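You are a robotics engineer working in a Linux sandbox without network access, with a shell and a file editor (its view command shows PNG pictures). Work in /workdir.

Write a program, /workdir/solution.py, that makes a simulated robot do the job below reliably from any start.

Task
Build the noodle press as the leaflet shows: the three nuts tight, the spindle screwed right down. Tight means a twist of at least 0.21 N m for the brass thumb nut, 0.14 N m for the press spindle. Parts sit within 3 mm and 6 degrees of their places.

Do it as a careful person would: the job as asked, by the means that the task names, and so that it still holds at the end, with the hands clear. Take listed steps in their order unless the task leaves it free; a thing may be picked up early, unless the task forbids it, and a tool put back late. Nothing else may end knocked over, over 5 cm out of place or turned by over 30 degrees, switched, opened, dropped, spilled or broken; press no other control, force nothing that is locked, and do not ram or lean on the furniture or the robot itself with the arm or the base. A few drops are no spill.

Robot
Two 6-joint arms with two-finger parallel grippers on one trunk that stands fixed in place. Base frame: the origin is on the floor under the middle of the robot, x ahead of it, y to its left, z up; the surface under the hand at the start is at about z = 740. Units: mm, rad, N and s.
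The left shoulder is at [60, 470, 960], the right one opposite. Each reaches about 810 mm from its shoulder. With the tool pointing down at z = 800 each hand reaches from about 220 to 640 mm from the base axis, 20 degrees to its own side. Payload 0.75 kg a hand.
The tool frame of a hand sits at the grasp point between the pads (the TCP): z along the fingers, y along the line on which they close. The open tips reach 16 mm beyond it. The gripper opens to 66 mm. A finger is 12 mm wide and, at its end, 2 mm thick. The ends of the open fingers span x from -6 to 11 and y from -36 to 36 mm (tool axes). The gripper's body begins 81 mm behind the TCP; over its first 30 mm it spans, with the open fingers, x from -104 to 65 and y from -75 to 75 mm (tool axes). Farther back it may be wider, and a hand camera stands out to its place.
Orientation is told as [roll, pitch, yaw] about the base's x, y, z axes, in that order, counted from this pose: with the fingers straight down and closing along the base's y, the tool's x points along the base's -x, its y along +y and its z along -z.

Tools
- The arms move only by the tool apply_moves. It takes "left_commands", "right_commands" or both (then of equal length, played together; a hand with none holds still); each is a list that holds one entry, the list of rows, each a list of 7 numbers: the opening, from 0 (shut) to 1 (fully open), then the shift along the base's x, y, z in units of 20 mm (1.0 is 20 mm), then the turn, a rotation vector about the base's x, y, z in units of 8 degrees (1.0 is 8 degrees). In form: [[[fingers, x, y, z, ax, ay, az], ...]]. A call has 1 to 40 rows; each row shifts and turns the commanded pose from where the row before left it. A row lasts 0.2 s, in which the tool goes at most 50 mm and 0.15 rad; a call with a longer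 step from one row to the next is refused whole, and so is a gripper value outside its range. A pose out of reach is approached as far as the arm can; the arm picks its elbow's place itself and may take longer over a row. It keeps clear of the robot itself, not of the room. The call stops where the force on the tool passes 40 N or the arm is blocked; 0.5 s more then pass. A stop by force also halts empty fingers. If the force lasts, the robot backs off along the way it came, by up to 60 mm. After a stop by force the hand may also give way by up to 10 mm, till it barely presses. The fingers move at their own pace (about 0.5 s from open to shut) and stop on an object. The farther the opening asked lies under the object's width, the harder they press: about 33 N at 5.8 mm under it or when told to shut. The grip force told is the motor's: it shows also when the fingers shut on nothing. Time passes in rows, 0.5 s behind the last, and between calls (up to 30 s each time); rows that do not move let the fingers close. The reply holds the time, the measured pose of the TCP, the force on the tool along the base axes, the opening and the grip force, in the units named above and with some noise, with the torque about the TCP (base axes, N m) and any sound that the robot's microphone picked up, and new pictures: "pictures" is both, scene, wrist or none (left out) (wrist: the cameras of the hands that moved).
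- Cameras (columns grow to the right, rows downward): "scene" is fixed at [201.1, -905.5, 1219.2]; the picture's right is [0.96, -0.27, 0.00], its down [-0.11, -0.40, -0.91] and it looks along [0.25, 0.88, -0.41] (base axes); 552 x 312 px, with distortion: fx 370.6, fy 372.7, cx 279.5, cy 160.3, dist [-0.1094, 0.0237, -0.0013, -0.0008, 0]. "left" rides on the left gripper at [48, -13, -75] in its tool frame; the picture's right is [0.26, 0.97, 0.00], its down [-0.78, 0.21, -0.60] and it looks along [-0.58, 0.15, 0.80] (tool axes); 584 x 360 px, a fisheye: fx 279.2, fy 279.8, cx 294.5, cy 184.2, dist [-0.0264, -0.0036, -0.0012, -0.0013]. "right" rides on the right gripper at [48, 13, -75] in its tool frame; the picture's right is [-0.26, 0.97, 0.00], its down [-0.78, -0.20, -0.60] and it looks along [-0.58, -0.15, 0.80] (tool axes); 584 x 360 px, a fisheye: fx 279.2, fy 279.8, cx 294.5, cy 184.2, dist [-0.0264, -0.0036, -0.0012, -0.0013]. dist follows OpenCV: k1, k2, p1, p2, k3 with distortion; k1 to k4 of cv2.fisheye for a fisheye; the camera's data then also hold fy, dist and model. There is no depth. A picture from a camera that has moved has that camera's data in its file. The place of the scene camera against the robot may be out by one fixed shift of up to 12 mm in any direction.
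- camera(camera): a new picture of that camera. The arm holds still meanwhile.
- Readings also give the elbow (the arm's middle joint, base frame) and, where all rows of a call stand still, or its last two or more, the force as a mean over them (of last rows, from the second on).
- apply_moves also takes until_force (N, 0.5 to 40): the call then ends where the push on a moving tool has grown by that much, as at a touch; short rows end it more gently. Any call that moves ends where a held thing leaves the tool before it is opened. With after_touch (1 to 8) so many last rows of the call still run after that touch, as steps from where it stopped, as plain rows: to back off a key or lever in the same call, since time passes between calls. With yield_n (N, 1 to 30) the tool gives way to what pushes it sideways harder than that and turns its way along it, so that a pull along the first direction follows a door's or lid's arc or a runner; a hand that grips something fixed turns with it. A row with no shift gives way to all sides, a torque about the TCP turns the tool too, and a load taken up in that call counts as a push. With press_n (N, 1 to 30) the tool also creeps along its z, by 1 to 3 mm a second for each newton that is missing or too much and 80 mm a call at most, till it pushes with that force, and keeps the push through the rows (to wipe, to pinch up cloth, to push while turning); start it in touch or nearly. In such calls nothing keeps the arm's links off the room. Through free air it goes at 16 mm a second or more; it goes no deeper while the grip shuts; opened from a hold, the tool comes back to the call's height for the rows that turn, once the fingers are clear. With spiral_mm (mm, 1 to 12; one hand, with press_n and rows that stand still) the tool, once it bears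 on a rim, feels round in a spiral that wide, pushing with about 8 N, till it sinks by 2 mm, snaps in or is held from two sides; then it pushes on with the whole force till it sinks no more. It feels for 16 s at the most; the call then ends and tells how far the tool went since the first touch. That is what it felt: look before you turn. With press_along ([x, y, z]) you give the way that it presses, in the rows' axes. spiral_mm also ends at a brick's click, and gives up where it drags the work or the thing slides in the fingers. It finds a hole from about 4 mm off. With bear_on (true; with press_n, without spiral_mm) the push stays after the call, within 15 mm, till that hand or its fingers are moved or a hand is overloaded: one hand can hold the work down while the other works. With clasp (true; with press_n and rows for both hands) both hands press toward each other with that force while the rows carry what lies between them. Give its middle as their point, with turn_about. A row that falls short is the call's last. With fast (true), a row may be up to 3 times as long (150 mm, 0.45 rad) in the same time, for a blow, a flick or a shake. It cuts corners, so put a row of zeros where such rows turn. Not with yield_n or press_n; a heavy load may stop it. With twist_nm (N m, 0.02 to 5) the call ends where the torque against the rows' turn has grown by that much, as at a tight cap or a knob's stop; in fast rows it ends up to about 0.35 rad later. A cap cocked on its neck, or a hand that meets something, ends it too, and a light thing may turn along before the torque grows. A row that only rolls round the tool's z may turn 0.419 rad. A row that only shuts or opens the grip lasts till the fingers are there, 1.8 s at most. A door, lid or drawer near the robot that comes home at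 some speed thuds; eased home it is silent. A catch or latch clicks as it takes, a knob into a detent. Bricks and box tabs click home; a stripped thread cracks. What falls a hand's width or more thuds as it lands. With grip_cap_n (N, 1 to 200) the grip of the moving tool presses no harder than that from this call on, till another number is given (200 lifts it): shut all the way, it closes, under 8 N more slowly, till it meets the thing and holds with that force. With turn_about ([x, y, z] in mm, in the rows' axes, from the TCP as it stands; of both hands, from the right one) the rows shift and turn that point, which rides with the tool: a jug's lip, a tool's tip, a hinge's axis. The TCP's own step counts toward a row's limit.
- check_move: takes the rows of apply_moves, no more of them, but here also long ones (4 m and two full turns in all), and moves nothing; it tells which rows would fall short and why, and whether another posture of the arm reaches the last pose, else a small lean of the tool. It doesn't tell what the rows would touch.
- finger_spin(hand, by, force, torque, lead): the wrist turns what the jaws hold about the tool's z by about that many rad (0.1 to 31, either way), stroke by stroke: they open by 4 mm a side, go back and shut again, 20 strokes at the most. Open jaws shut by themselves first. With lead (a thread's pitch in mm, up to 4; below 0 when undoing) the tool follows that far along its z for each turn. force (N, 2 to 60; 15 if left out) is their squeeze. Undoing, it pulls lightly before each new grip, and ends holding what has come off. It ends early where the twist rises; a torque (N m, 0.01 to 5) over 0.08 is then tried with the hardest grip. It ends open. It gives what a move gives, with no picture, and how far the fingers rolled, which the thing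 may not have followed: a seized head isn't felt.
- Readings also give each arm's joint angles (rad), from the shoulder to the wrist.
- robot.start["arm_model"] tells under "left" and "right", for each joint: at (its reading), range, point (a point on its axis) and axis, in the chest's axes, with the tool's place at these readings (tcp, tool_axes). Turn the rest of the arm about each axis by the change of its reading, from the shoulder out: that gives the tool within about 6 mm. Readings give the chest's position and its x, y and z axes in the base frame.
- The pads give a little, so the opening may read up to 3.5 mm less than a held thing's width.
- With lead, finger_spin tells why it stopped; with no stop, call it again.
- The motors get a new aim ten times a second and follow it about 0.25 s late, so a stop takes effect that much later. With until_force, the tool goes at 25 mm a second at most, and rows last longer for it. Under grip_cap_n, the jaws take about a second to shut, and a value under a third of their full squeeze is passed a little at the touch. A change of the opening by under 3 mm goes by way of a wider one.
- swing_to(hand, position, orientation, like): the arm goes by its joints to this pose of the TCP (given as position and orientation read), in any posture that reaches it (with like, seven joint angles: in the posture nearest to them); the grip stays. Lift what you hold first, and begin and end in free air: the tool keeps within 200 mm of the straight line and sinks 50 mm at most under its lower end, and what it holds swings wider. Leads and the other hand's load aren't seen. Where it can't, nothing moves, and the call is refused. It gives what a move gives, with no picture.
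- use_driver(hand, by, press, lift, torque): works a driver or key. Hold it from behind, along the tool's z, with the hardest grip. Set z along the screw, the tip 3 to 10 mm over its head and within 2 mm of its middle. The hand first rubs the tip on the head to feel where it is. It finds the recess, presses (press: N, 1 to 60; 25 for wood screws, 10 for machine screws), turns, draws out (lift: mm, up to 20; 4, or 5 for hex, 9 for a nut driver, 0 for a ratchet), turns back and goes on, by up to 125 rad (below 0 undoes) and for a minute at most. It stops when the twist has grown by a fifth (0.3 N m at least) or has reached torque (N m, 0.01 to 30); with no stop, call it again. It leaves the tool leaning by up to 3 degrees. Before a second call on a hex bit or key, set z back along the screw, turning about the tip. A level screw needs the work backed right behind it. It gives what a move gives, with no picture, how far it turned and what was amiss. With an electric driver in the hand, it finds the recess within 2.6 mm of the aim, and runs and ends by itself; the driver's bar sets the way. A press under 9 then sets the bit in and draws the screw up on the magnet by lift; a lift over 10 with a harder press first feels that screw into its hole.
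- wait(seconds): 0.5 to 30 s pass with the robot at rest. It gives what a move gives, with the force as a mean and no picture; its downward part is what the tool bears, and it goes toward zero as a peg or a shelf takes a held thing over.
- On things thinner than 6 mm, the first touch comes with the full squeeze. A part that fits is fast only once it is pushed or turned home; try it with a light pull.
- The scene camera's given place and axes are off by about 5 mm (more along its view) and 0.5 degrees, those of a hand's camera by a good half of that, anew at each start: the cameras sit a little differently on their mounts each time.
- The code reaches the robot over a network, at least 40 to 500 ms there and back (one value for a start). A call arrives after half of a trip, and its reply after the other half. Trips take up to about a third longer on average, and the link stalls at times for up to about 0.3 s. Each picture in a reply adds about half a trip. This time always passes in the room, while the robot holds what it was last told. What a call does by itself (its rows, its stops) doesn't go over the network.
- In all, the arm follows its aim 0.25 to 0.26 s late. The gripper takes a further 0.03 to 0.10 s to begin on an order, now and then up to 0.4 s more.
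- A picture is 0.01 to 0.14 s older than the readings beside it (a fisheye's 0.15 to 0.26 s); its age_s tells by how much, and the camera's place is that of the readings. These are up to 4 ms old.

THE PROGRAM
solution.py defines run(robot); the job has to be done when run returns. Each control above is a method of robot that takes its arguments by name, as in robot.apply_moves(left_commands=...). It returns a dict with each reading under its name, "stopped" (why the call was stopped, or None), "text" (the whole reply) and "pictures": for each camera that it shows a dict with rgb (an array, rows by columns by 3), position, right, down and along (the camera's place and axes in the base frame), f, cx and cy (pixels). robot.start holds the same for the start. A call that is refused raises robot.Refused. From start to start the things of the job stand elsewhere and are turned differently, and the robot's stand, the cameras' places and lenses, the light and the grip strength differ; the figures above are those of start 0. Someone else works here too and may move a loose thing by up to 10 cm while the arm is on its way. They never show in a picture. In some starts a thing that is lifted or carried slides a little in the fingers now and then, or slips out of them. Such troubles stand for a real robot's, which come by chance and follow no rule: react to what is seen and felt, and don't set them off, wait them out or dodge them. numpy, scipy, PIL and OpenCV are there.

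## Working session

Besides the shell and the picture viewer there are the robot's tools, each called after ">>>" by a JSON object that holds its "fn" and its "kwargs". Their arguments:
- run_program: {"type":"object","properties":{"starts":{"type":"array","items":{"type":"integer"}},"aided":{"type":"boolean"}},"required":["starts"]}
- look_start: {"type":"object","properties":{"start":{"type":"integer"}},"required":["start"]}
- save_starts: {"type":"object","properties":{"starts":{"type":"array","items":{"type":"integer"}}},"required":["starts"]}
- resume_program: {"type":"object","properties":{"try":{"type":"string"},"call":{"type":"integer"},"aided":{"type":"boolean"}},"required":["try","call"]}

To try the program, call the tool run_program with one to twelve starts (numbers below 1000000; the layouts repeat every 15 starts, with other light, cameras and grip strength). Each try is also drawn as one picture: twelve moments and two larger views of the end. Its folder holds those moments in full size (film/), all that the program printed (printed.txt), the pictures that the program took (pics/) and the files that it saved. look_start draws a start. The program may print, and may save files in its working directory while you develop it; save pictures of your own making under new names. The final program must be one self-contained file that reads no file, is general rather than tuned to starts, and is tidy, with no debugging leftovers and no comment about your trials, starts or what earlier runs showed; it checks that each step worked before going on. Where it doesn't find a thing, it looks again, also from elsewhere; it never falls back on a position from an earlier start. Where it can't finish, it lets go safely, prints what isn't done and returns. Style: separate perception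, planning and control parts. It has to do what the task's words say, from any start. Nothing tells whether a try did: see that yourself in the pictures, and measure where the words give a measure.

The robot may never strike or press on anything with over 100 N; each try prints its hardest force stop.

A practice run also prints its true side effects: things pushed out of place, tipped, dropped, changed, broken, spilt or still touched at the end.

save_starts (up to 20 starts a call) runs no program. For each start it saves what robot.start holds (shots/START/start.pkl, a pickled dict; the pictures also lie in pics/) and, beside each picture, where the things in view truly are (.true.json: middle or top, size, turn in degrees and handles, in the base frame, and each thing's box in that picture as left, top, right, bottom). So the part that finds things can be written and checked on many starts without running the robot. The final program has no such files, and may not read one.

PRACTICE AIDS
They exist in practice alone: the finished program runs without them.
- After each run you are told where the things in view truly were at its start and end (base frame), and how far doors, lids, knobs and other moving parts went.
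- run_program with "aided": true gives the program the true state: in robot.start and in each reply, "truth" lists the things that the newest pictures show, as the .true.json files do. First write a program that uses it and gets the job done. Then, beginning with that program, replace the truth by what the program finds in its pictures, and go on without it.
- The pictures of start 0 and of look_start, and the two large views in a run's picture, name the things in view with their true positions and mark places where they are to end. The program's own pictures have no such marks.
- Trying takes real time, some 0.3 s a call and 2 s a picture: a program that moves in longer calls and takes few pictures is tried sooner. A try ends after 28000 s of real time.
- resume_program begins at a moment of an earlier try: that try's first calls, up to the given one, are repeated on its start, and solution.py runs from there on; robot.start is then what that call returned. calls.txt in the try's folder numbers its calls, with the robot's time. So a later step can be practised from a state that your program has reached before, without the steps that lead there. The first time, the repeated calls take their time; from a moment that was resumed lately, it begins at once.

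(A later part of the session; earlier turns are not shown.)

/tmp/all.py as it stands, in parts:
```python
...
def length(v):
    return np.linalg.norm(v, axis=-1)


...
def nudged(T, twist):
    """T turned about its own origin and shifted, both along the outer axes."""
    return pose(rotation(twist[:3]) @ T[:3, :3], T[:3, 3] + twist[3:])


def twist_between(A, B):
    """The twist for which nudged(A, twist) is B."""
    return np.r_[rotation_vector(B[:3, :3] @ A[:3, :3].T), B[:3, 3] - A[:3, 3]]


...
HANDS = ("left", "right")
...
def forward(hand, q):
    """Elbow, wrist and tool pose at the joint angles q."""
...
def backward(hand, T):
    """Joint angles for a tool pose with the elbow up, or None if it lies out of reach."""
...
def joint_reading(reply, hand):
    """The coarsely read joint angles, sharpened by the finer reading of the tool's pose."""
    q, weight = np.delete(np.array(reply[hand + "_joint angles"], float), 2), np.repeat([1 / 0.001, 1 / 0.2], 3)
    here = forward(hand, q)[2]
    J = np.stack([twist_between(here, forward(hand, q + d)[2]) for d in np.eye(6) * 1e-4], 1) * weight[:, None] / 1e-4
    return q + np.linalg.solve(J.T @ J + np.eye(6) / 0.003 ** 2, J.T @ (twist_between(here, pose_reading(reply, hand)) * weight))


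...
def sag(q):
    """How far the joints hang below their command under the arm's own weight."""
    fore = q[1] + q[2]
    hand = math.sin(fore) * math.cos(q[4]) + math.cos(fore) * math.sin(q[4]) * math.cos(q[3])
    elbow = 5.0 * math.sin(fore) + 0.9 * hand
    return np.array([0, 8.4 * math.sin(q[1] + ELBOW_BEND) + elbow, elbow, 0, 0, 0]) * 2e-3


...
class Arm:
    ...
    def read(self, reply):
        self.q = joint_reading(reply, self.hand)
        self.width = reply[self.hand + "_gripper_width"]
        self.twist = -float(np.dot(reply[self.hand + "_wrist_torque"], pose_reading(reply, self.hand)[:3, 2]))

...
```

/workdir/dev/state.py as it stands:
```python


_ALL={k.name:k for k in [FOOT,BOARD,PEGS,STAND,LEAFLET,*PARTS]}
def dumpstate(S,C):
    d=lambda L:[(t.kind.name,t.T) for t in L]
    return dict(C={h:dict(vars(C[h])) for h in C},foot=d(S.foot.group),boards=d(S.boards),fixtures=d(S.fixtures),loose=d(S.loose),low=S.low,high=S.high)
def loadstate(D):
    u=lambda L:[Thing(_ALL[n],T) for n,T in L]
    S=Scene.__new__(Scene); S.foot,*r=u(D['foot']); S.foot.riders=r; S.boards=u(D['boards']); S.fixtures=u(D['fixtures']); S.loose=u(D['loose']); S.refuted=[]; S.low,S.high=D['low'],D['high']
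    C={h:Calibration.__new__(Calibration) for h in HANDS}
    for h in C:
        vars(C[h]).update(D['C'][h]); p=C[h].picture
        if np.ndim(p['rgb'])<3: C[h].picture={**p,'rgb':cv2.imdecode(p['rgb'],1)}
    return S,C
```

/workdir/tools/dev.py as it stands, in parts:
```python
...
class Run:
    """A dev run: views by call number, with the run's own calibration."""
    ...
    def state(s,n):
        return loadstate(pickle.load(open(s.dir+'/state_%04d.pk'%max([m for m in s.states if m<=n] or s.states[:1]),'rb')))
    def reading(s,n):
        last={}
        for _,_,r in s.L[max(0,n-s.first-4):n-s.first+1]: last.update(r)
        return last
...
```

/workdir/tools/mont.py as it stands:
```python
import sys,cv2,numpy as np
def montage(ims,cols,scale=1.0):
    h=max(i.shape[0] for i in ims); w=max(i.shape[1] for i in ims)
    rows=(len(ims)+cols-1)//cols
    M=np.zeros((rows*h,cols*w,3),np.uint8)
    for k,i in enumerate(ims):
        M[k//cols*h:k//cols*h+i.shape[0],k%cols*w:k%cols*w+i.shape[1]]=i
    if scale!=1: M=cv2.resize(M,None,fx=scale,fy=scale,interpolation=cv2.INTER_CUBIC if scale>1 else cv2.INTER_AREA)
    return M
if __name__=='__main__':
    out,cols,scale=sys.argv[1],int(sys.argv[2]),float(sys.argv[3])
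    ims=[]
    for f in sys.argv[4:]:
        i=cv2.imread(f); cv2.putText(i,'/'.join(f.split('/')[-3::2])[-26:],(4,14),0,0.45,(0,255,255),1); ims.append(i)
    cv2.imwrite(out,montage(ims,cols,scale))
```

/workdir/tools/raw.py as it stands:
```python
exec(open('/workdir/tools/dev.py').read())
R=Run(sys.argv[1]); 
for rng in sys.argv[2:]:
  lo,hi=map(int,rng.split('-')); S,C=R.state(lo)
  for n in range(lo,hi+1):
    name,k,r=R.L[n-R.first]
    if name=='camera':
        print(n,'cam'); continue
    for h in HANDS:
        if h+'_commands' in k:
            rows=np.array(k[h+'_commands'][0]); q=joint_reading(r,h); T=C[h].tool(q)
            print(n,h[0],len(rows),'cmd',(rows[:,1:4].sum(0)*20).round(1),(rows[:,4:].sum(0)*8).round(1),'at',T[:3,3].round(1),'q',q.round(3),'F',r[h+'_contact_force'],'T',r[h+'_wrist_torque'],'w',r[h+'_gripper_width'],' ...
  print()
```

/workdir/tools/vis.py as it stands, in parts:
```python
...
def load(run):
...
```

```bash
cd /workdir; export OPENBLAS_NUM_THREADS=1; cat > /tmp/a.py <<'E'
exec(open('/workdir/tools/dev.py').read())
R=Run('024_start120')
for n in (619,):
    name,k,r=R.L[n-R.first]; print(r['text'][:900]); rows=np.array(k['left_commands'][0]); print(rows)
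D=pickle.load(open(R.dir+'/state_0617.pk','rb')); a=D['arms']['left']; print(a['goal'],a['q'],a['trim'],a['command'])
T=a['command']
for r in rows:
    T=nudged(T,np.r_[np.radians(r[4:]*8),r[1:4]*20]); print(T[:3,3],backward('left',T))
print(D['C']['left']['values'])
print(R.L[0][2]['arm_model']['left'])
for n in (630,631,632): print(R.reading(n)['left_joint angles'],R.reading(n)['left_position'],R.reading(n)['right_joint angles'])
E
python /tmp/a.py
```

```text
time_s: 1472.0
left_position: [380.2, 24.0, 1018.3]
left_orientation: [-0.005, 0.016, 0.55]
left_contact_force: [-0.7, 0.8, -0.7]
left_wrist_torque: [0.06, 0.0, -0.03]
left_gripper_width: 38.5
left_grasp_force: 0.0
left_joint angles: [0.942, 0.915, 0.0, 0.237, 0.019, 1.984, 1.499]
left_elbow: [220.9, 247.9, 1095.8]
left hand out of reach, approached as far as the arm can: row 14 (row 14: the arm is stretched; short by 22.0 mm and 0.035 rad)
right_position: [321.8, -426.4, 1032.9]
right_orientation: [-0.002, 0.044, 0.087]
right_contact_force: [2.1, 2.4, 0.7]
right_wrist_torque: [0.0, -0.03, -0.02]
right_gripper_width: 31.8
right_grasp_force: 0.0
right_joint angles: [0.164, -0.274, 0.0, 1.953, 0.002, 1.508, 0.075]
right_elbow: [36.0, -474.0, 1265.0]
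left joints allow a turn about the tool's z of: [4.538, -1.571]
chest position: [-0.0, -0.1, 960.2]
chest axes: [[1.0, 0.0, 0.0], [0.0, 1.0, 0
[[ 0.58  0.72 -0.72  0.21 -0.02  0.03  0.22]
 [ 0.58  0.65 -0.78  0.28 -0.03  0.02  0.29]
 [ 0.58  0.75 -1.05  0.29 -0.03  0.02  0.37]
 [ 0.58  0.77 -1.33  0.26 -0.04  0.03  0.43]
 [ 0.58  0.71 -1.6   0.18 -0.04  0.03  0.48]
 [ 0.58  0.57 -1.82  0.07 -0.04  0.04  0.51]
 [ 0.58  0.36 -1.96 -0.06 -0.04  0.04  0.53]
 [ 0.58  0.11 -2.01 -0.19 -0.04  0.05  0.53]
 [ 0.58 -0.15 -1.97 -0.3  -0.04  0.05  0.51]
 [ 0.58 -0.36 -1.83 -0.38 -0.03  0.05  0.48]
 [ 0.58 -0.52 -1.62 -0.43 -0.03  0.05  0.44]
 [ 0.58 -0.6  -1.38 -0.44 -0.02  0.04  0.38]
 [ 0.58 -0.6  -1.09 -0.4  -0.02  0.04  0.32]
 [ 0.58 -0.54 -0.83 -0.34 -0.01  0.03  0.25]
 [ 0.58 -0.42 -0.58 -0.26 -0.01  0.02  0.18]
 [ 0.58  0.08  0.12 -0.95 -0.05 -0.03  0.02]
 [ 0.58 -0.14 -0.39 -0.43 -0.01  0.04  0.  ]
 [ 0.58  0.33  0.7   0.57  0.07 -0.05 -0.01]
 [ 0.58 -0.28 -0.61 -0.49 -0.06  0.05  0.  ]
 [ 0.58  0.24  0.53  0.42  0.05 -0.04 -0.  ]
 [ 0.58 -0.2  -0.44 -0.35 -0.04  0.03  0.  ]
 [ 0.58  0.16  0.35  0.28  0.03 -0.03 -0.  ]
 [ 0.58 -0.08 -0.18 -0.14 -0.02  0.01  0.  ]
 [ 0.58  0.    0.    0.    0.    0.    0.  ]]
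[ 0.2  -0.28  1.98  0.02  1.42 -0.03] [ 0.24 -0.28  1.92 -0.    1.47  0.02] [-0.   -0.01 -0.    1.7  -1.34  3.66] [[  -0.97    0.23    0.05  331.34]
 [   0.23    0.97   -0.04  409.31]
 [  -0.06   -0.02   -1.   1038.42]
 [   0.      0.      0.      1.  ]]
[ 345.76  395.   1042.71] [ 0.24 -0.25  1.89  0.03  1.44  0.03]
[ 358.7   379.45 1048.29] [ 0.28 -0.19  1.82  0.03  1.45  0.11]
[ 373.65  358.43 1054.11] [ 0.33 -0.13  1.74  0.03  1.47  0.21]
[ 389.11  331.81 1059.24] [ 0.38 -0.05  1.63  0.03  1.5   0.33]
[ 403.37  299.9  1062.85] [0.45 0.04 1.52 0.02 1.53 0.46]
[ 414.79  263.47 1064.25] [0.52 0.13 1.39 0.02 1.56 0.61]
[ 421.92  224.23 1063.06] [0.59 0.23 1.27 0.02 1.59 0.75]
[ 424.04  184.01 1059.31] [0.66 0.32 1.14 0.02 1.62 0.9 ]
[ 421.12  144.63 1053.29] [0.72 0.42 1.01 0.02 1.65 1.04]
[ 413.84  108.02 1045.62] [0.79 0.5  0.9  0.02 1.68 1.17]
[ 403.47   75.71 1037.08] [0.85 0.58 0.79 0.02 1.7  1.29]
[ 391.4    48.2  1028.36] [0.9  0.66 0.69 0.02 1.73 1.39]
[ 379.38   26.37 1020.35] [0.94 0.71 0.61 0.02 1.75 1.48]
[ 368.6     9.78 1013.51] [0.97 0.76 0.55 0.02 1.76 1.55]
[ 360.16   -1.75 1008.33] [1.   0.8  0.5  0.02 1.78 1.6 ]
[361.86   0.61 989.26] [0.99 0.74 0.67 0.02 1.65 1.59]
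[359.1   -7.25 980.66] [1.   0.77 0.65 0.03 1.65 1.6 ]
[365.63   6.77 991.99] [0.98 0.73 0.68 0.02 1.66 1.58]
[359.96  -5.52 982.09] [1.   0.77 0.65 0.02 1.65 1.6 ]
[364.85   5.   990.58] [0.98 0.73 0.68 0.02 1.66 1.59]
[360.8   -3.78 983.51] [1.   0.76 0.66 0.02 1.65 1.6 ]
[364.06   3.23 989.18] [0.99 0.74 0.67 0.02 1.66 1.59]
[362.45  -0.29 986.35] [0.99 0.75 0.66 0.02 1.66 1.59]
[362.45  -0.29 986.35] [0.99 0.75 0.66 0.02 1.66 1.59]
[-0.01  0.   -0.   -0.02  0.03  0.04  2.91  3.13  1.77 -0.   -0.   -0.    2.61 -2.77  0.97]
{'at': [0.87511, 0.1309, 0.0, 1.34443, 0.00035, 1.68686, 0.87266], 'range': [[-3.05433, 3.05433], [-1.81514, 1.22173], [0.0, 0.0], [0.03491, 3.10669], [-3.05433, 3.05433], [-1.8326, 2.19911], [-3.05433, 3.05433]], 'point': [[60.0, 470.0, -48.0], [60.0, 470.0, 0.0], [60.0, 470.0, 0.0], [122.9, 394.6, 289.7], [250.5, 241.8, 308.8], [314.3, 165.4, 318.3], [312.9, 167.0, 213.6]], 'axis': [[0.0, 0.0, -1.0], [0.7676, 0.641, 0.0], [0.0, 0.0, 0.0], [0.7676, 0.641, 0.0], [-0.638, 0.7641, -0.0954], [0.7676, 0.6409, -0.0003], [0.0133, -0.0155, 0.9998]], 'slides': [False, False, False, False, False, False, False], 'tcp': [311.8, 168.5, 118.6], 'tool_axes': [[-0.9999, 0.0015, 0.0126], [0.0017, 0.9999, 0.0155], [-0.0125, 0.0155, -0.9998]]}
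[0.995, 0.756, 0.0, 0.74, 0.026, 1.611, 1.599] [358.4, 1.8, 960.7] [0.161, -0.279, 0.0, 1.958, 0.003, 1.508, 0.073]
[0.995, 0.756, 0.0, 0.74, 0.026, 1.611, 1.599] [358.4, 1.8, 960.7] [0.161, -0.279, 0.0, 1.958, 0.003, 1.508, 0.073]
[0.988, 0.749, 0.0, 0.728, 0.026, 1.632, 1.593] [360.1, 5.4, 968.0] [0.161, -0.279, 0.0, 1.958, 0.003, 1.508, 0.073]
```

```bash
cd /workdir; export OPENBLAS_NUM_THREADS=1; cat > /tmp/a.py <<'E'
exec(open('/workdir/tools/dev.py').read())
for name in sorted(glob.glob('/workdir/runs/024_*')):
    R=Run(os.path.basename(name)); o=[]
    for n in R.states:
        D=pickle.load(open(R.dir+'/state_%04d.pk'%n,'rb'))
        for h in HANDS:
            a=D['arms'][h]; q=joint_reading(R.reading(n),h) if h+'_position' in R.reading(n) else a['q']
            off=twist_between(a['command'],forward(h,q-sag(q))[2])
            if length(off[3:])>12 or length(off[:3])>.05: o.append('%d%s%s%s'%(n,h[0],np.round(off[3:]).astype(int).tolist(),'' if length(off[:3])<.05 else np.round(off[:3],2).tolist()))
    print(name[-3:],' '.join(o).replace(', ',','))
E
python /tmp/a.py; python tools/tr.py 024_start120 535-600 | cut -c1-200 | grep -v "track 0.[4-9]"; python tools/raw.py 024_start120 575-596 | cut -c1-220
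```

```text
120 135l[-3,4,-13] 176l[0,5,-15] 201l[-2,4,-12] 224r[-2,-1,-12] 247l[-1,3,-13] 289l[-1,3,-12] 311l[-1,2,-16] 335r[1,0,-14] 352l[0,2,-12] 385l[0,4,-16] 525r[1,4,13] 617r[1,2,14] 629r[5,3,14]
121 44l[-3,2,-11] 90r[-1,-1,-12] 135l[0,3,-15] 161l[-1,1,-16] 227l[0,2,-16] 248r[-2,-5,-13] 270l[0,-1,-13] 291l[0,2,-15] 313l[1,2,-17] 326l[1,5,-12] 349r[-2,-2,-12] 373r[-1,-2,-14] 394l[1,3,-15] 410l[0,4,-16] 423l[-1,5,-13] 465r[-2,-2,-12] 632l[5,-4,16] 632r[5,6,12] 675l[1,-3,16] 675r[3,1,12] 746l[1,-2,14] 766l[1,-2,14]
124 140l[-2,4,-13] 163l[-2,4,-13] 180l[-3,4,-12] 211r[-1,-2,-13] 238l[-4,3,-15] 284r[1,-1,-13] 308l[-4,2,-15] 334l[-4,2,-13] 356l[-2,4,-15] 369l[-4,6,-12] 395r[-2,1,-12] 412r[-1,0,-12] 433l[-4,2,-13] 447l[-4,1,-14] 605l[0,-4,21] 605r[2,3,12] 678l[1,-3,15] 699l[2,-3,15]
125 42r[-2,0,-12] 126l[-3,3,-13] 188r[-2,-3,-12] 215l[8,-4,12] 267l[7,-4,12] 267r[-1,0,-13] 289l[6,-3,13] 309l[6,-3,13] 344l[7,-4,12] 381l[6,-4,12] 381r[0,1,-14] 398l[6,-4,12] 398r[-1,1,-13] 413l[6,-3,12] 413r[-1,1,-13] 440l[6,-3,12] 440r[-3,1,-13] 457l[6,-3,12] 457r[-1,2,-17] 519l[6,-3,12] 578l[6,-3,12] 642l[6,-3,12] 659l[6,-3,12] 676l[6,-3,12]
127 59r[-4,1,-12] 159r[-2,-2,-13] 190l[-2,4,-14] 275l[-1,1,-13] 300r[0,-3,-12] 323l[-3,0,-13] 371l[-4,0,-14] 407r[-1,-1,-12] 426r[-1,-1,-13] 458l[1,1,-15] 491r[1,-2,-13] 566r[4,0,21] 719r[2,2,18]
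128 58r[0,-7,-13] 87l[-2,1,-13] 114l[-2,3,-14] 156r[-2,-1,-12] 203l[0,2,-13] 251l[-1,1,-14] 272l[-2,1,-13] 373r[-1,-1,-14] 390r[-1,0,-13] 409l[-2,3,-11] 427l[-1,1,-13] 462r[1,-1,-12] 550l[1,-2,18] 609l[3,-2,15] 679l[3,-2,15] 699l[3,-2,15] 699r[2,0,12]
129 127l[-3,4,-13] 152l[-1,3,-14] 218l[-2,2,-15] 239r[-1,-1,-12] 259r[-1,-2,-12] 284l[-1,2,-14] 379l[-1,0,-13] 470r[3,0,21]
130 98r[2,-5,-11] 121l[-1,2,-12] 144l[-3,1,-13] 158l[-3,2,-13] 203l[-3,1,-13] 226r[-1,-2,-12] 246l[-4,0,-14] 285l[0,3,-12] 338r[-2,-2,-12] 389l[-4,0,-13] 407l[-4,0,-12] 565l[-1,-4,21] 565r[2,3,12] 643l[2,-2,15] 670l[2,-2,15]
131 98l[-4,3,-16] 123l[-3,4,-16] 135l[-4,4,-12] 184l[-1,5,-16] 260l[-1,5,-15] 320l[-4,2,-13]
132 177l[-2,2,-15] 216l[-2,1,-13] 298l[-1,1,-14] 382l[0,1,-12] 399l[-1,1,-14]
133 53r[-3,0,-12] 150l[-2,3,-16] 163l[-3,4,-12] 208l[-3,1,-14] 292l[-1,1,-15]
134 161l[-2,2,-14] 195l[-2,1,-15] 219l[-1,2,-14] 334l[0,0,-14] 391l[-2,-2,-13] 565r[0,4,18]
535 1276s close True w27.4 miss (0,-1.3,-1.1)(-0.1,0.1,-0.3)
537 1280s stroke [('-2.80', '0.10', 'w27.4', '(-0.9,-1.2,0.8)(0.9,-0.3,0.6)')] {'twist_nm': 0.19}
541 1288s close True w27.4 miss (1.8,0.1,2.9)(0.4,-0.2,-0.5)
543 1294s stroke [('-2.80', '0.08', 'w27.0', '(0.1,2.1,3.9)(1.5,-1,0.3)')] {'twist_nm': 0.19}
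548 1304s close True w27.4 miss (1.5,-0.8,1.2)(0.2,-0.2,-0.6)
550 1309s stroke [('-2.80', '0.09', 'w27.4', '(-0.4,-0.5,3)(1,-0.5,0.5)')] {'twist_nm': 0.19}
554 1318s close True w27.4 miss (1.5,-0.2,1.1)(0.3,-0.1,-0.6)
556 1322s stroke [('-2.80', '0.11', 'w27.4', '(-0.5,0.6,2.5)(1.2,-0.6,0.4)')] {'twist_nm': 0.19}
562 1335s close True w27.8 miss (1.1,-0.7,1.4)(0.1,-0.1,-0.5)
564 1341s stroke [('-2.80', '0.08', 'w27.4', '(-0.5,-1,2.4)(0.7,-0.3,0.1)')] {'twist_nm': 0.19}
570 1354s close True w27.4 miss (0.6,-0.7,0.2)(0.1,-0.1,-0.5)
572 1362s stroke [('-2.80', '0.07', 'w27.4', '(-0.5,-0.3,1.6)(0.9,-0.3,0.1)')] {'twist_nm': 0.19}
578 1374s close True w28.1 miss (0.4,-0.7,-1.2)(-0.1,-0.1,-0.2)
580 1382s stroke [('-1.67', '-0.20', 'w27.4', '(0,0,0)(0,0,0)')] {'twist_nm': 0.19}
580 1382s stopped: stopped in row 23 (right hand): the torque grew by the amount asked ['-0.20'] {'twist_nm': 0.19}
587 1396s close True w27.8 miss (0.8,-0.8,1.4)(-0.2,-0.1,-0.1)
594 1407s tighten 0.33 2.67:0.03:48.5 2.67:0.01:27.8 2.53:0.13:27.4 2.41:0.19:27.4 2.31:0.31:27.4 2.27:0.30:27.4 2.23:0.32:27.4 2.19:0.33:27.4 2.16:0.35:27.4 miss (1.3,-1
594 1407s let go, miss (1.3,-1,1.4)(-0.7,0.6,0.9) w27.4
597 1411s screw 0.59 nut (416.4,-33.6,882.6) t0.6 err(5.4,7.4,-0.4) t0 gap (-0.2,0.3,-0.5)(-0.1,0,-0.1)
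597 1411s state, cpu 93
597 1411s CARRY right spindle (470.9,-153.8,782) t0.0 err(8.9,7.2,0) t0 lean 12>12 w22 to (368,16,871) drop 0
575 r 19 cmd [ 0.   0.  -1.1] [  5.9   5.  320.8] at [419.2 -33.6 901.4] q [ 0.87  0.87  0.72 -0.02  1.61 -2.79] F [-3.3, -4.9, 0.0] T [0.04, 0.02, -0.1] w 48.5 
576 r 8 cmd [-0. -0. -0.] [0. 0. 0.] at [417.2 -31.7 900.9] q [ 0.87  0.87  0.73 -0.02  1.61 -2.8 ] F [-4.1, -3.2, -0.7] T [0.0, 0.0, -0.05] w 48.5 
577 r 8 cmd [-0.2 -1.5 -2.7] [-0.2  0.1  0.1] at [417.3 -33.8 895.5] q [ 0.87  0.87  0.75 -0.02  1.59 -2.8 ] F [-1.1, -1.4, -0.7] T [0.02, 0.05, -0.06] w 48.5 
578 r 1 cmd [0. 0. 0.] [0. 0. 0.] at [417.5 -34.  895.7] q [ 0.87  0.87  0.75 -0.02  1.59 -2.8 ] F [-3.4, -5.3, 0.3] T [-0.05, -0.18, -0.05] w 28.1 
579 r 1 cmd [-0.7  0.5 -5.2] [-0.2  0.3 -0.1] at [417.4 -34.  895.6] q [ 0.87  0.87  0.75 -0.02  1.59 -2.8 ] F [-1.9, -2.7, 1.5] T [-0.25, 0.04, -0.02] w 28.1 
580 r 28 cmd [0. 0. 0.] [  -8.1   -7.5 -320.7] at [418.2 -37.4 894.1] q [0.86 0.85 0.8  0.   1.56 1.67] F [0.2, 1.7, 3.0] T [-0.14, 0.08, -0.2] w 27.4 STOP
581 r 1 cmd [ 1.7  3.3 10.2] [ 1.7 -1.4  0.1] at [418.2 -37.2 893.9] q [0.86 0.84 0.8  0.   1.55 1.66] F [2.7, 2.6, 0.4] T [-0.26, 0.26, -0.02] w 27.4 
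582 r 1 cmd [0. 0. 0.] [0. 0. 0.] at [420.6 -34.3 895. ] q [0.86 0.84 0.8  0.   1.53 1.66] F [4.9, 5.6, 0.1] T [0.0, 0.06, -0.06] w 48.5 
583 r 16 cmd [ 0.   0.  -0.1] [  4.7   3.9 252. ] at [422.3 -35.5 901. ] q [ 0.86  0.88  0.72 -0.03  1.61 -2.74] F [0.9, 2.2, 0.2] T [-0.01, 0.01, -0.05] w 48.5 
584 r 8 cmd [-0. -0.  0.] [0. 0. 0.] at [419.4 -34.5 900.8] q [ 0.87  0.88  0.72 -0.03  1.62 -2.74] F [-2.2, -2.8, -0.3] T [-0.02, 0.03, 0.03] w 48.5 
585 r 8 cmd [-2.3  1.2 -2.7] [ 0.3  0.2 -0.2] at [415.9 -33.1 895.3] q [ 0.88  0.87  0.75 -0.02  1.6  -2.73] F [-2.3, -2.5, -1.2] T [0.06, 0.01, 0.0] w 48.5 
586 r 4 cmd [0. 0. 0.] [-0.1 -0.  -3.4] at [416.3 -32.5 898. ] q [ 0.88  0.87  0.74 -0.02  1.6  -2.67] F [-0.3, 0.1, -0.6] T [-0.04, -0.02, 0.03] w 48.5 
587 r 1 cmd [0. 0. 0.] [0. 0. 0.] at [417.9 -34.1 898.1] q [ 0.87  0.87  0.74 -0.02  1.6  -2.67] F [-3.7, -4.4, 0.7] T [0.01, -0.03, 0.01] w 27.8 
588 r 5 cmd [0. 0. 0.] [-0.2 -0.1 -8.6] at [418.5 -34.2 898.4] q [ 0.87  0.87  0.73 -0.02  1.61 -2.53] F [-3.7, -4.8, -0.1] T [-0.1, -0.14, 0.14] w 27.4 
589 r 5 cmd [0. 0. 0.] [-0.2 -0.1 -7.6] at [418.  -34.4 898.4] q [ 0.87  0.88  0.72 -0.02  1.62 -2.41] F [-3.9, -5.5, -1.0] T [-0.1, -0.11, 0.2] w 27.4 
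590 r 5 cmd [0. 0. 0.] [-0.1 -0.1 -5.5] at [418.1 -34.5 898.5] q [ 0.87  0.88  0.72 -0.02  1.62 -2.31] F [-3.4, -6.5, -0.1] T [0.05, -0.13, 0.32] w 27.4 
591 r 4 cmd [0. 0. 0.] [-0.  -0.  -2.3] at [418.  -34.2 898.2] q [ 0.87  0.88  0.71 -0.02  1.62 -2.27] F [-4.9, -7.7, -0.2] T [0.09, -0.13, 0.31] w 27.4 
592 r 4 cmd [0. 0. 0.] [-0.  -0.  -2.3] at [418.  -34.6 898. ] q [ 0.87  0.88  0.72 -0.02  1.62 -2.23] F [1.8, 0.2, -0.4] T [-0.17, 0.08, 0.32] w 27.4 
593 r 4 cmd [0. 0. 0.] [-0.  -0.  -2.3] at [418.  -34.4 898.2] q [ 0.87  0.88  0.71 -0.02  1.63 -2.19] F [-3.7, -5.8, 0.4] T [-0.06, -0.05, 0.34] w 27.4 
594 r 4 cmd [0. 0. 0.] [-0.  -0.  -2.3] at [418.4 -34.2 898.1] q [ 0.87  0.89  0.69 -0.02  1.64 -2.15] F [-5.1, -8.8, 0.3] T [0.14, -0.13, 0.36] w 27.4 
595 r 1 cmd [0. 0. 0.] [0. 0. 0.] at [418.4 -32.1 897.4] q [ 0.87  0.89  0.7  -0.01  1.62 -2.14] F [2.8, 3.5, -1.0] T [-0.01, -0.03, 0.07] w 48.5 
596 r 6 cmd [ 2.1 -1.4 31.7] [-0.4 -0.   0.1] at [418.8 -33.2 925.9] q [ 0.87  0.92  0.56 -0.02  1.76 -2.14] F [-2.4, -2.4, -2.0] T [-0.02, -0.04, 0.0] w 48.5 
```

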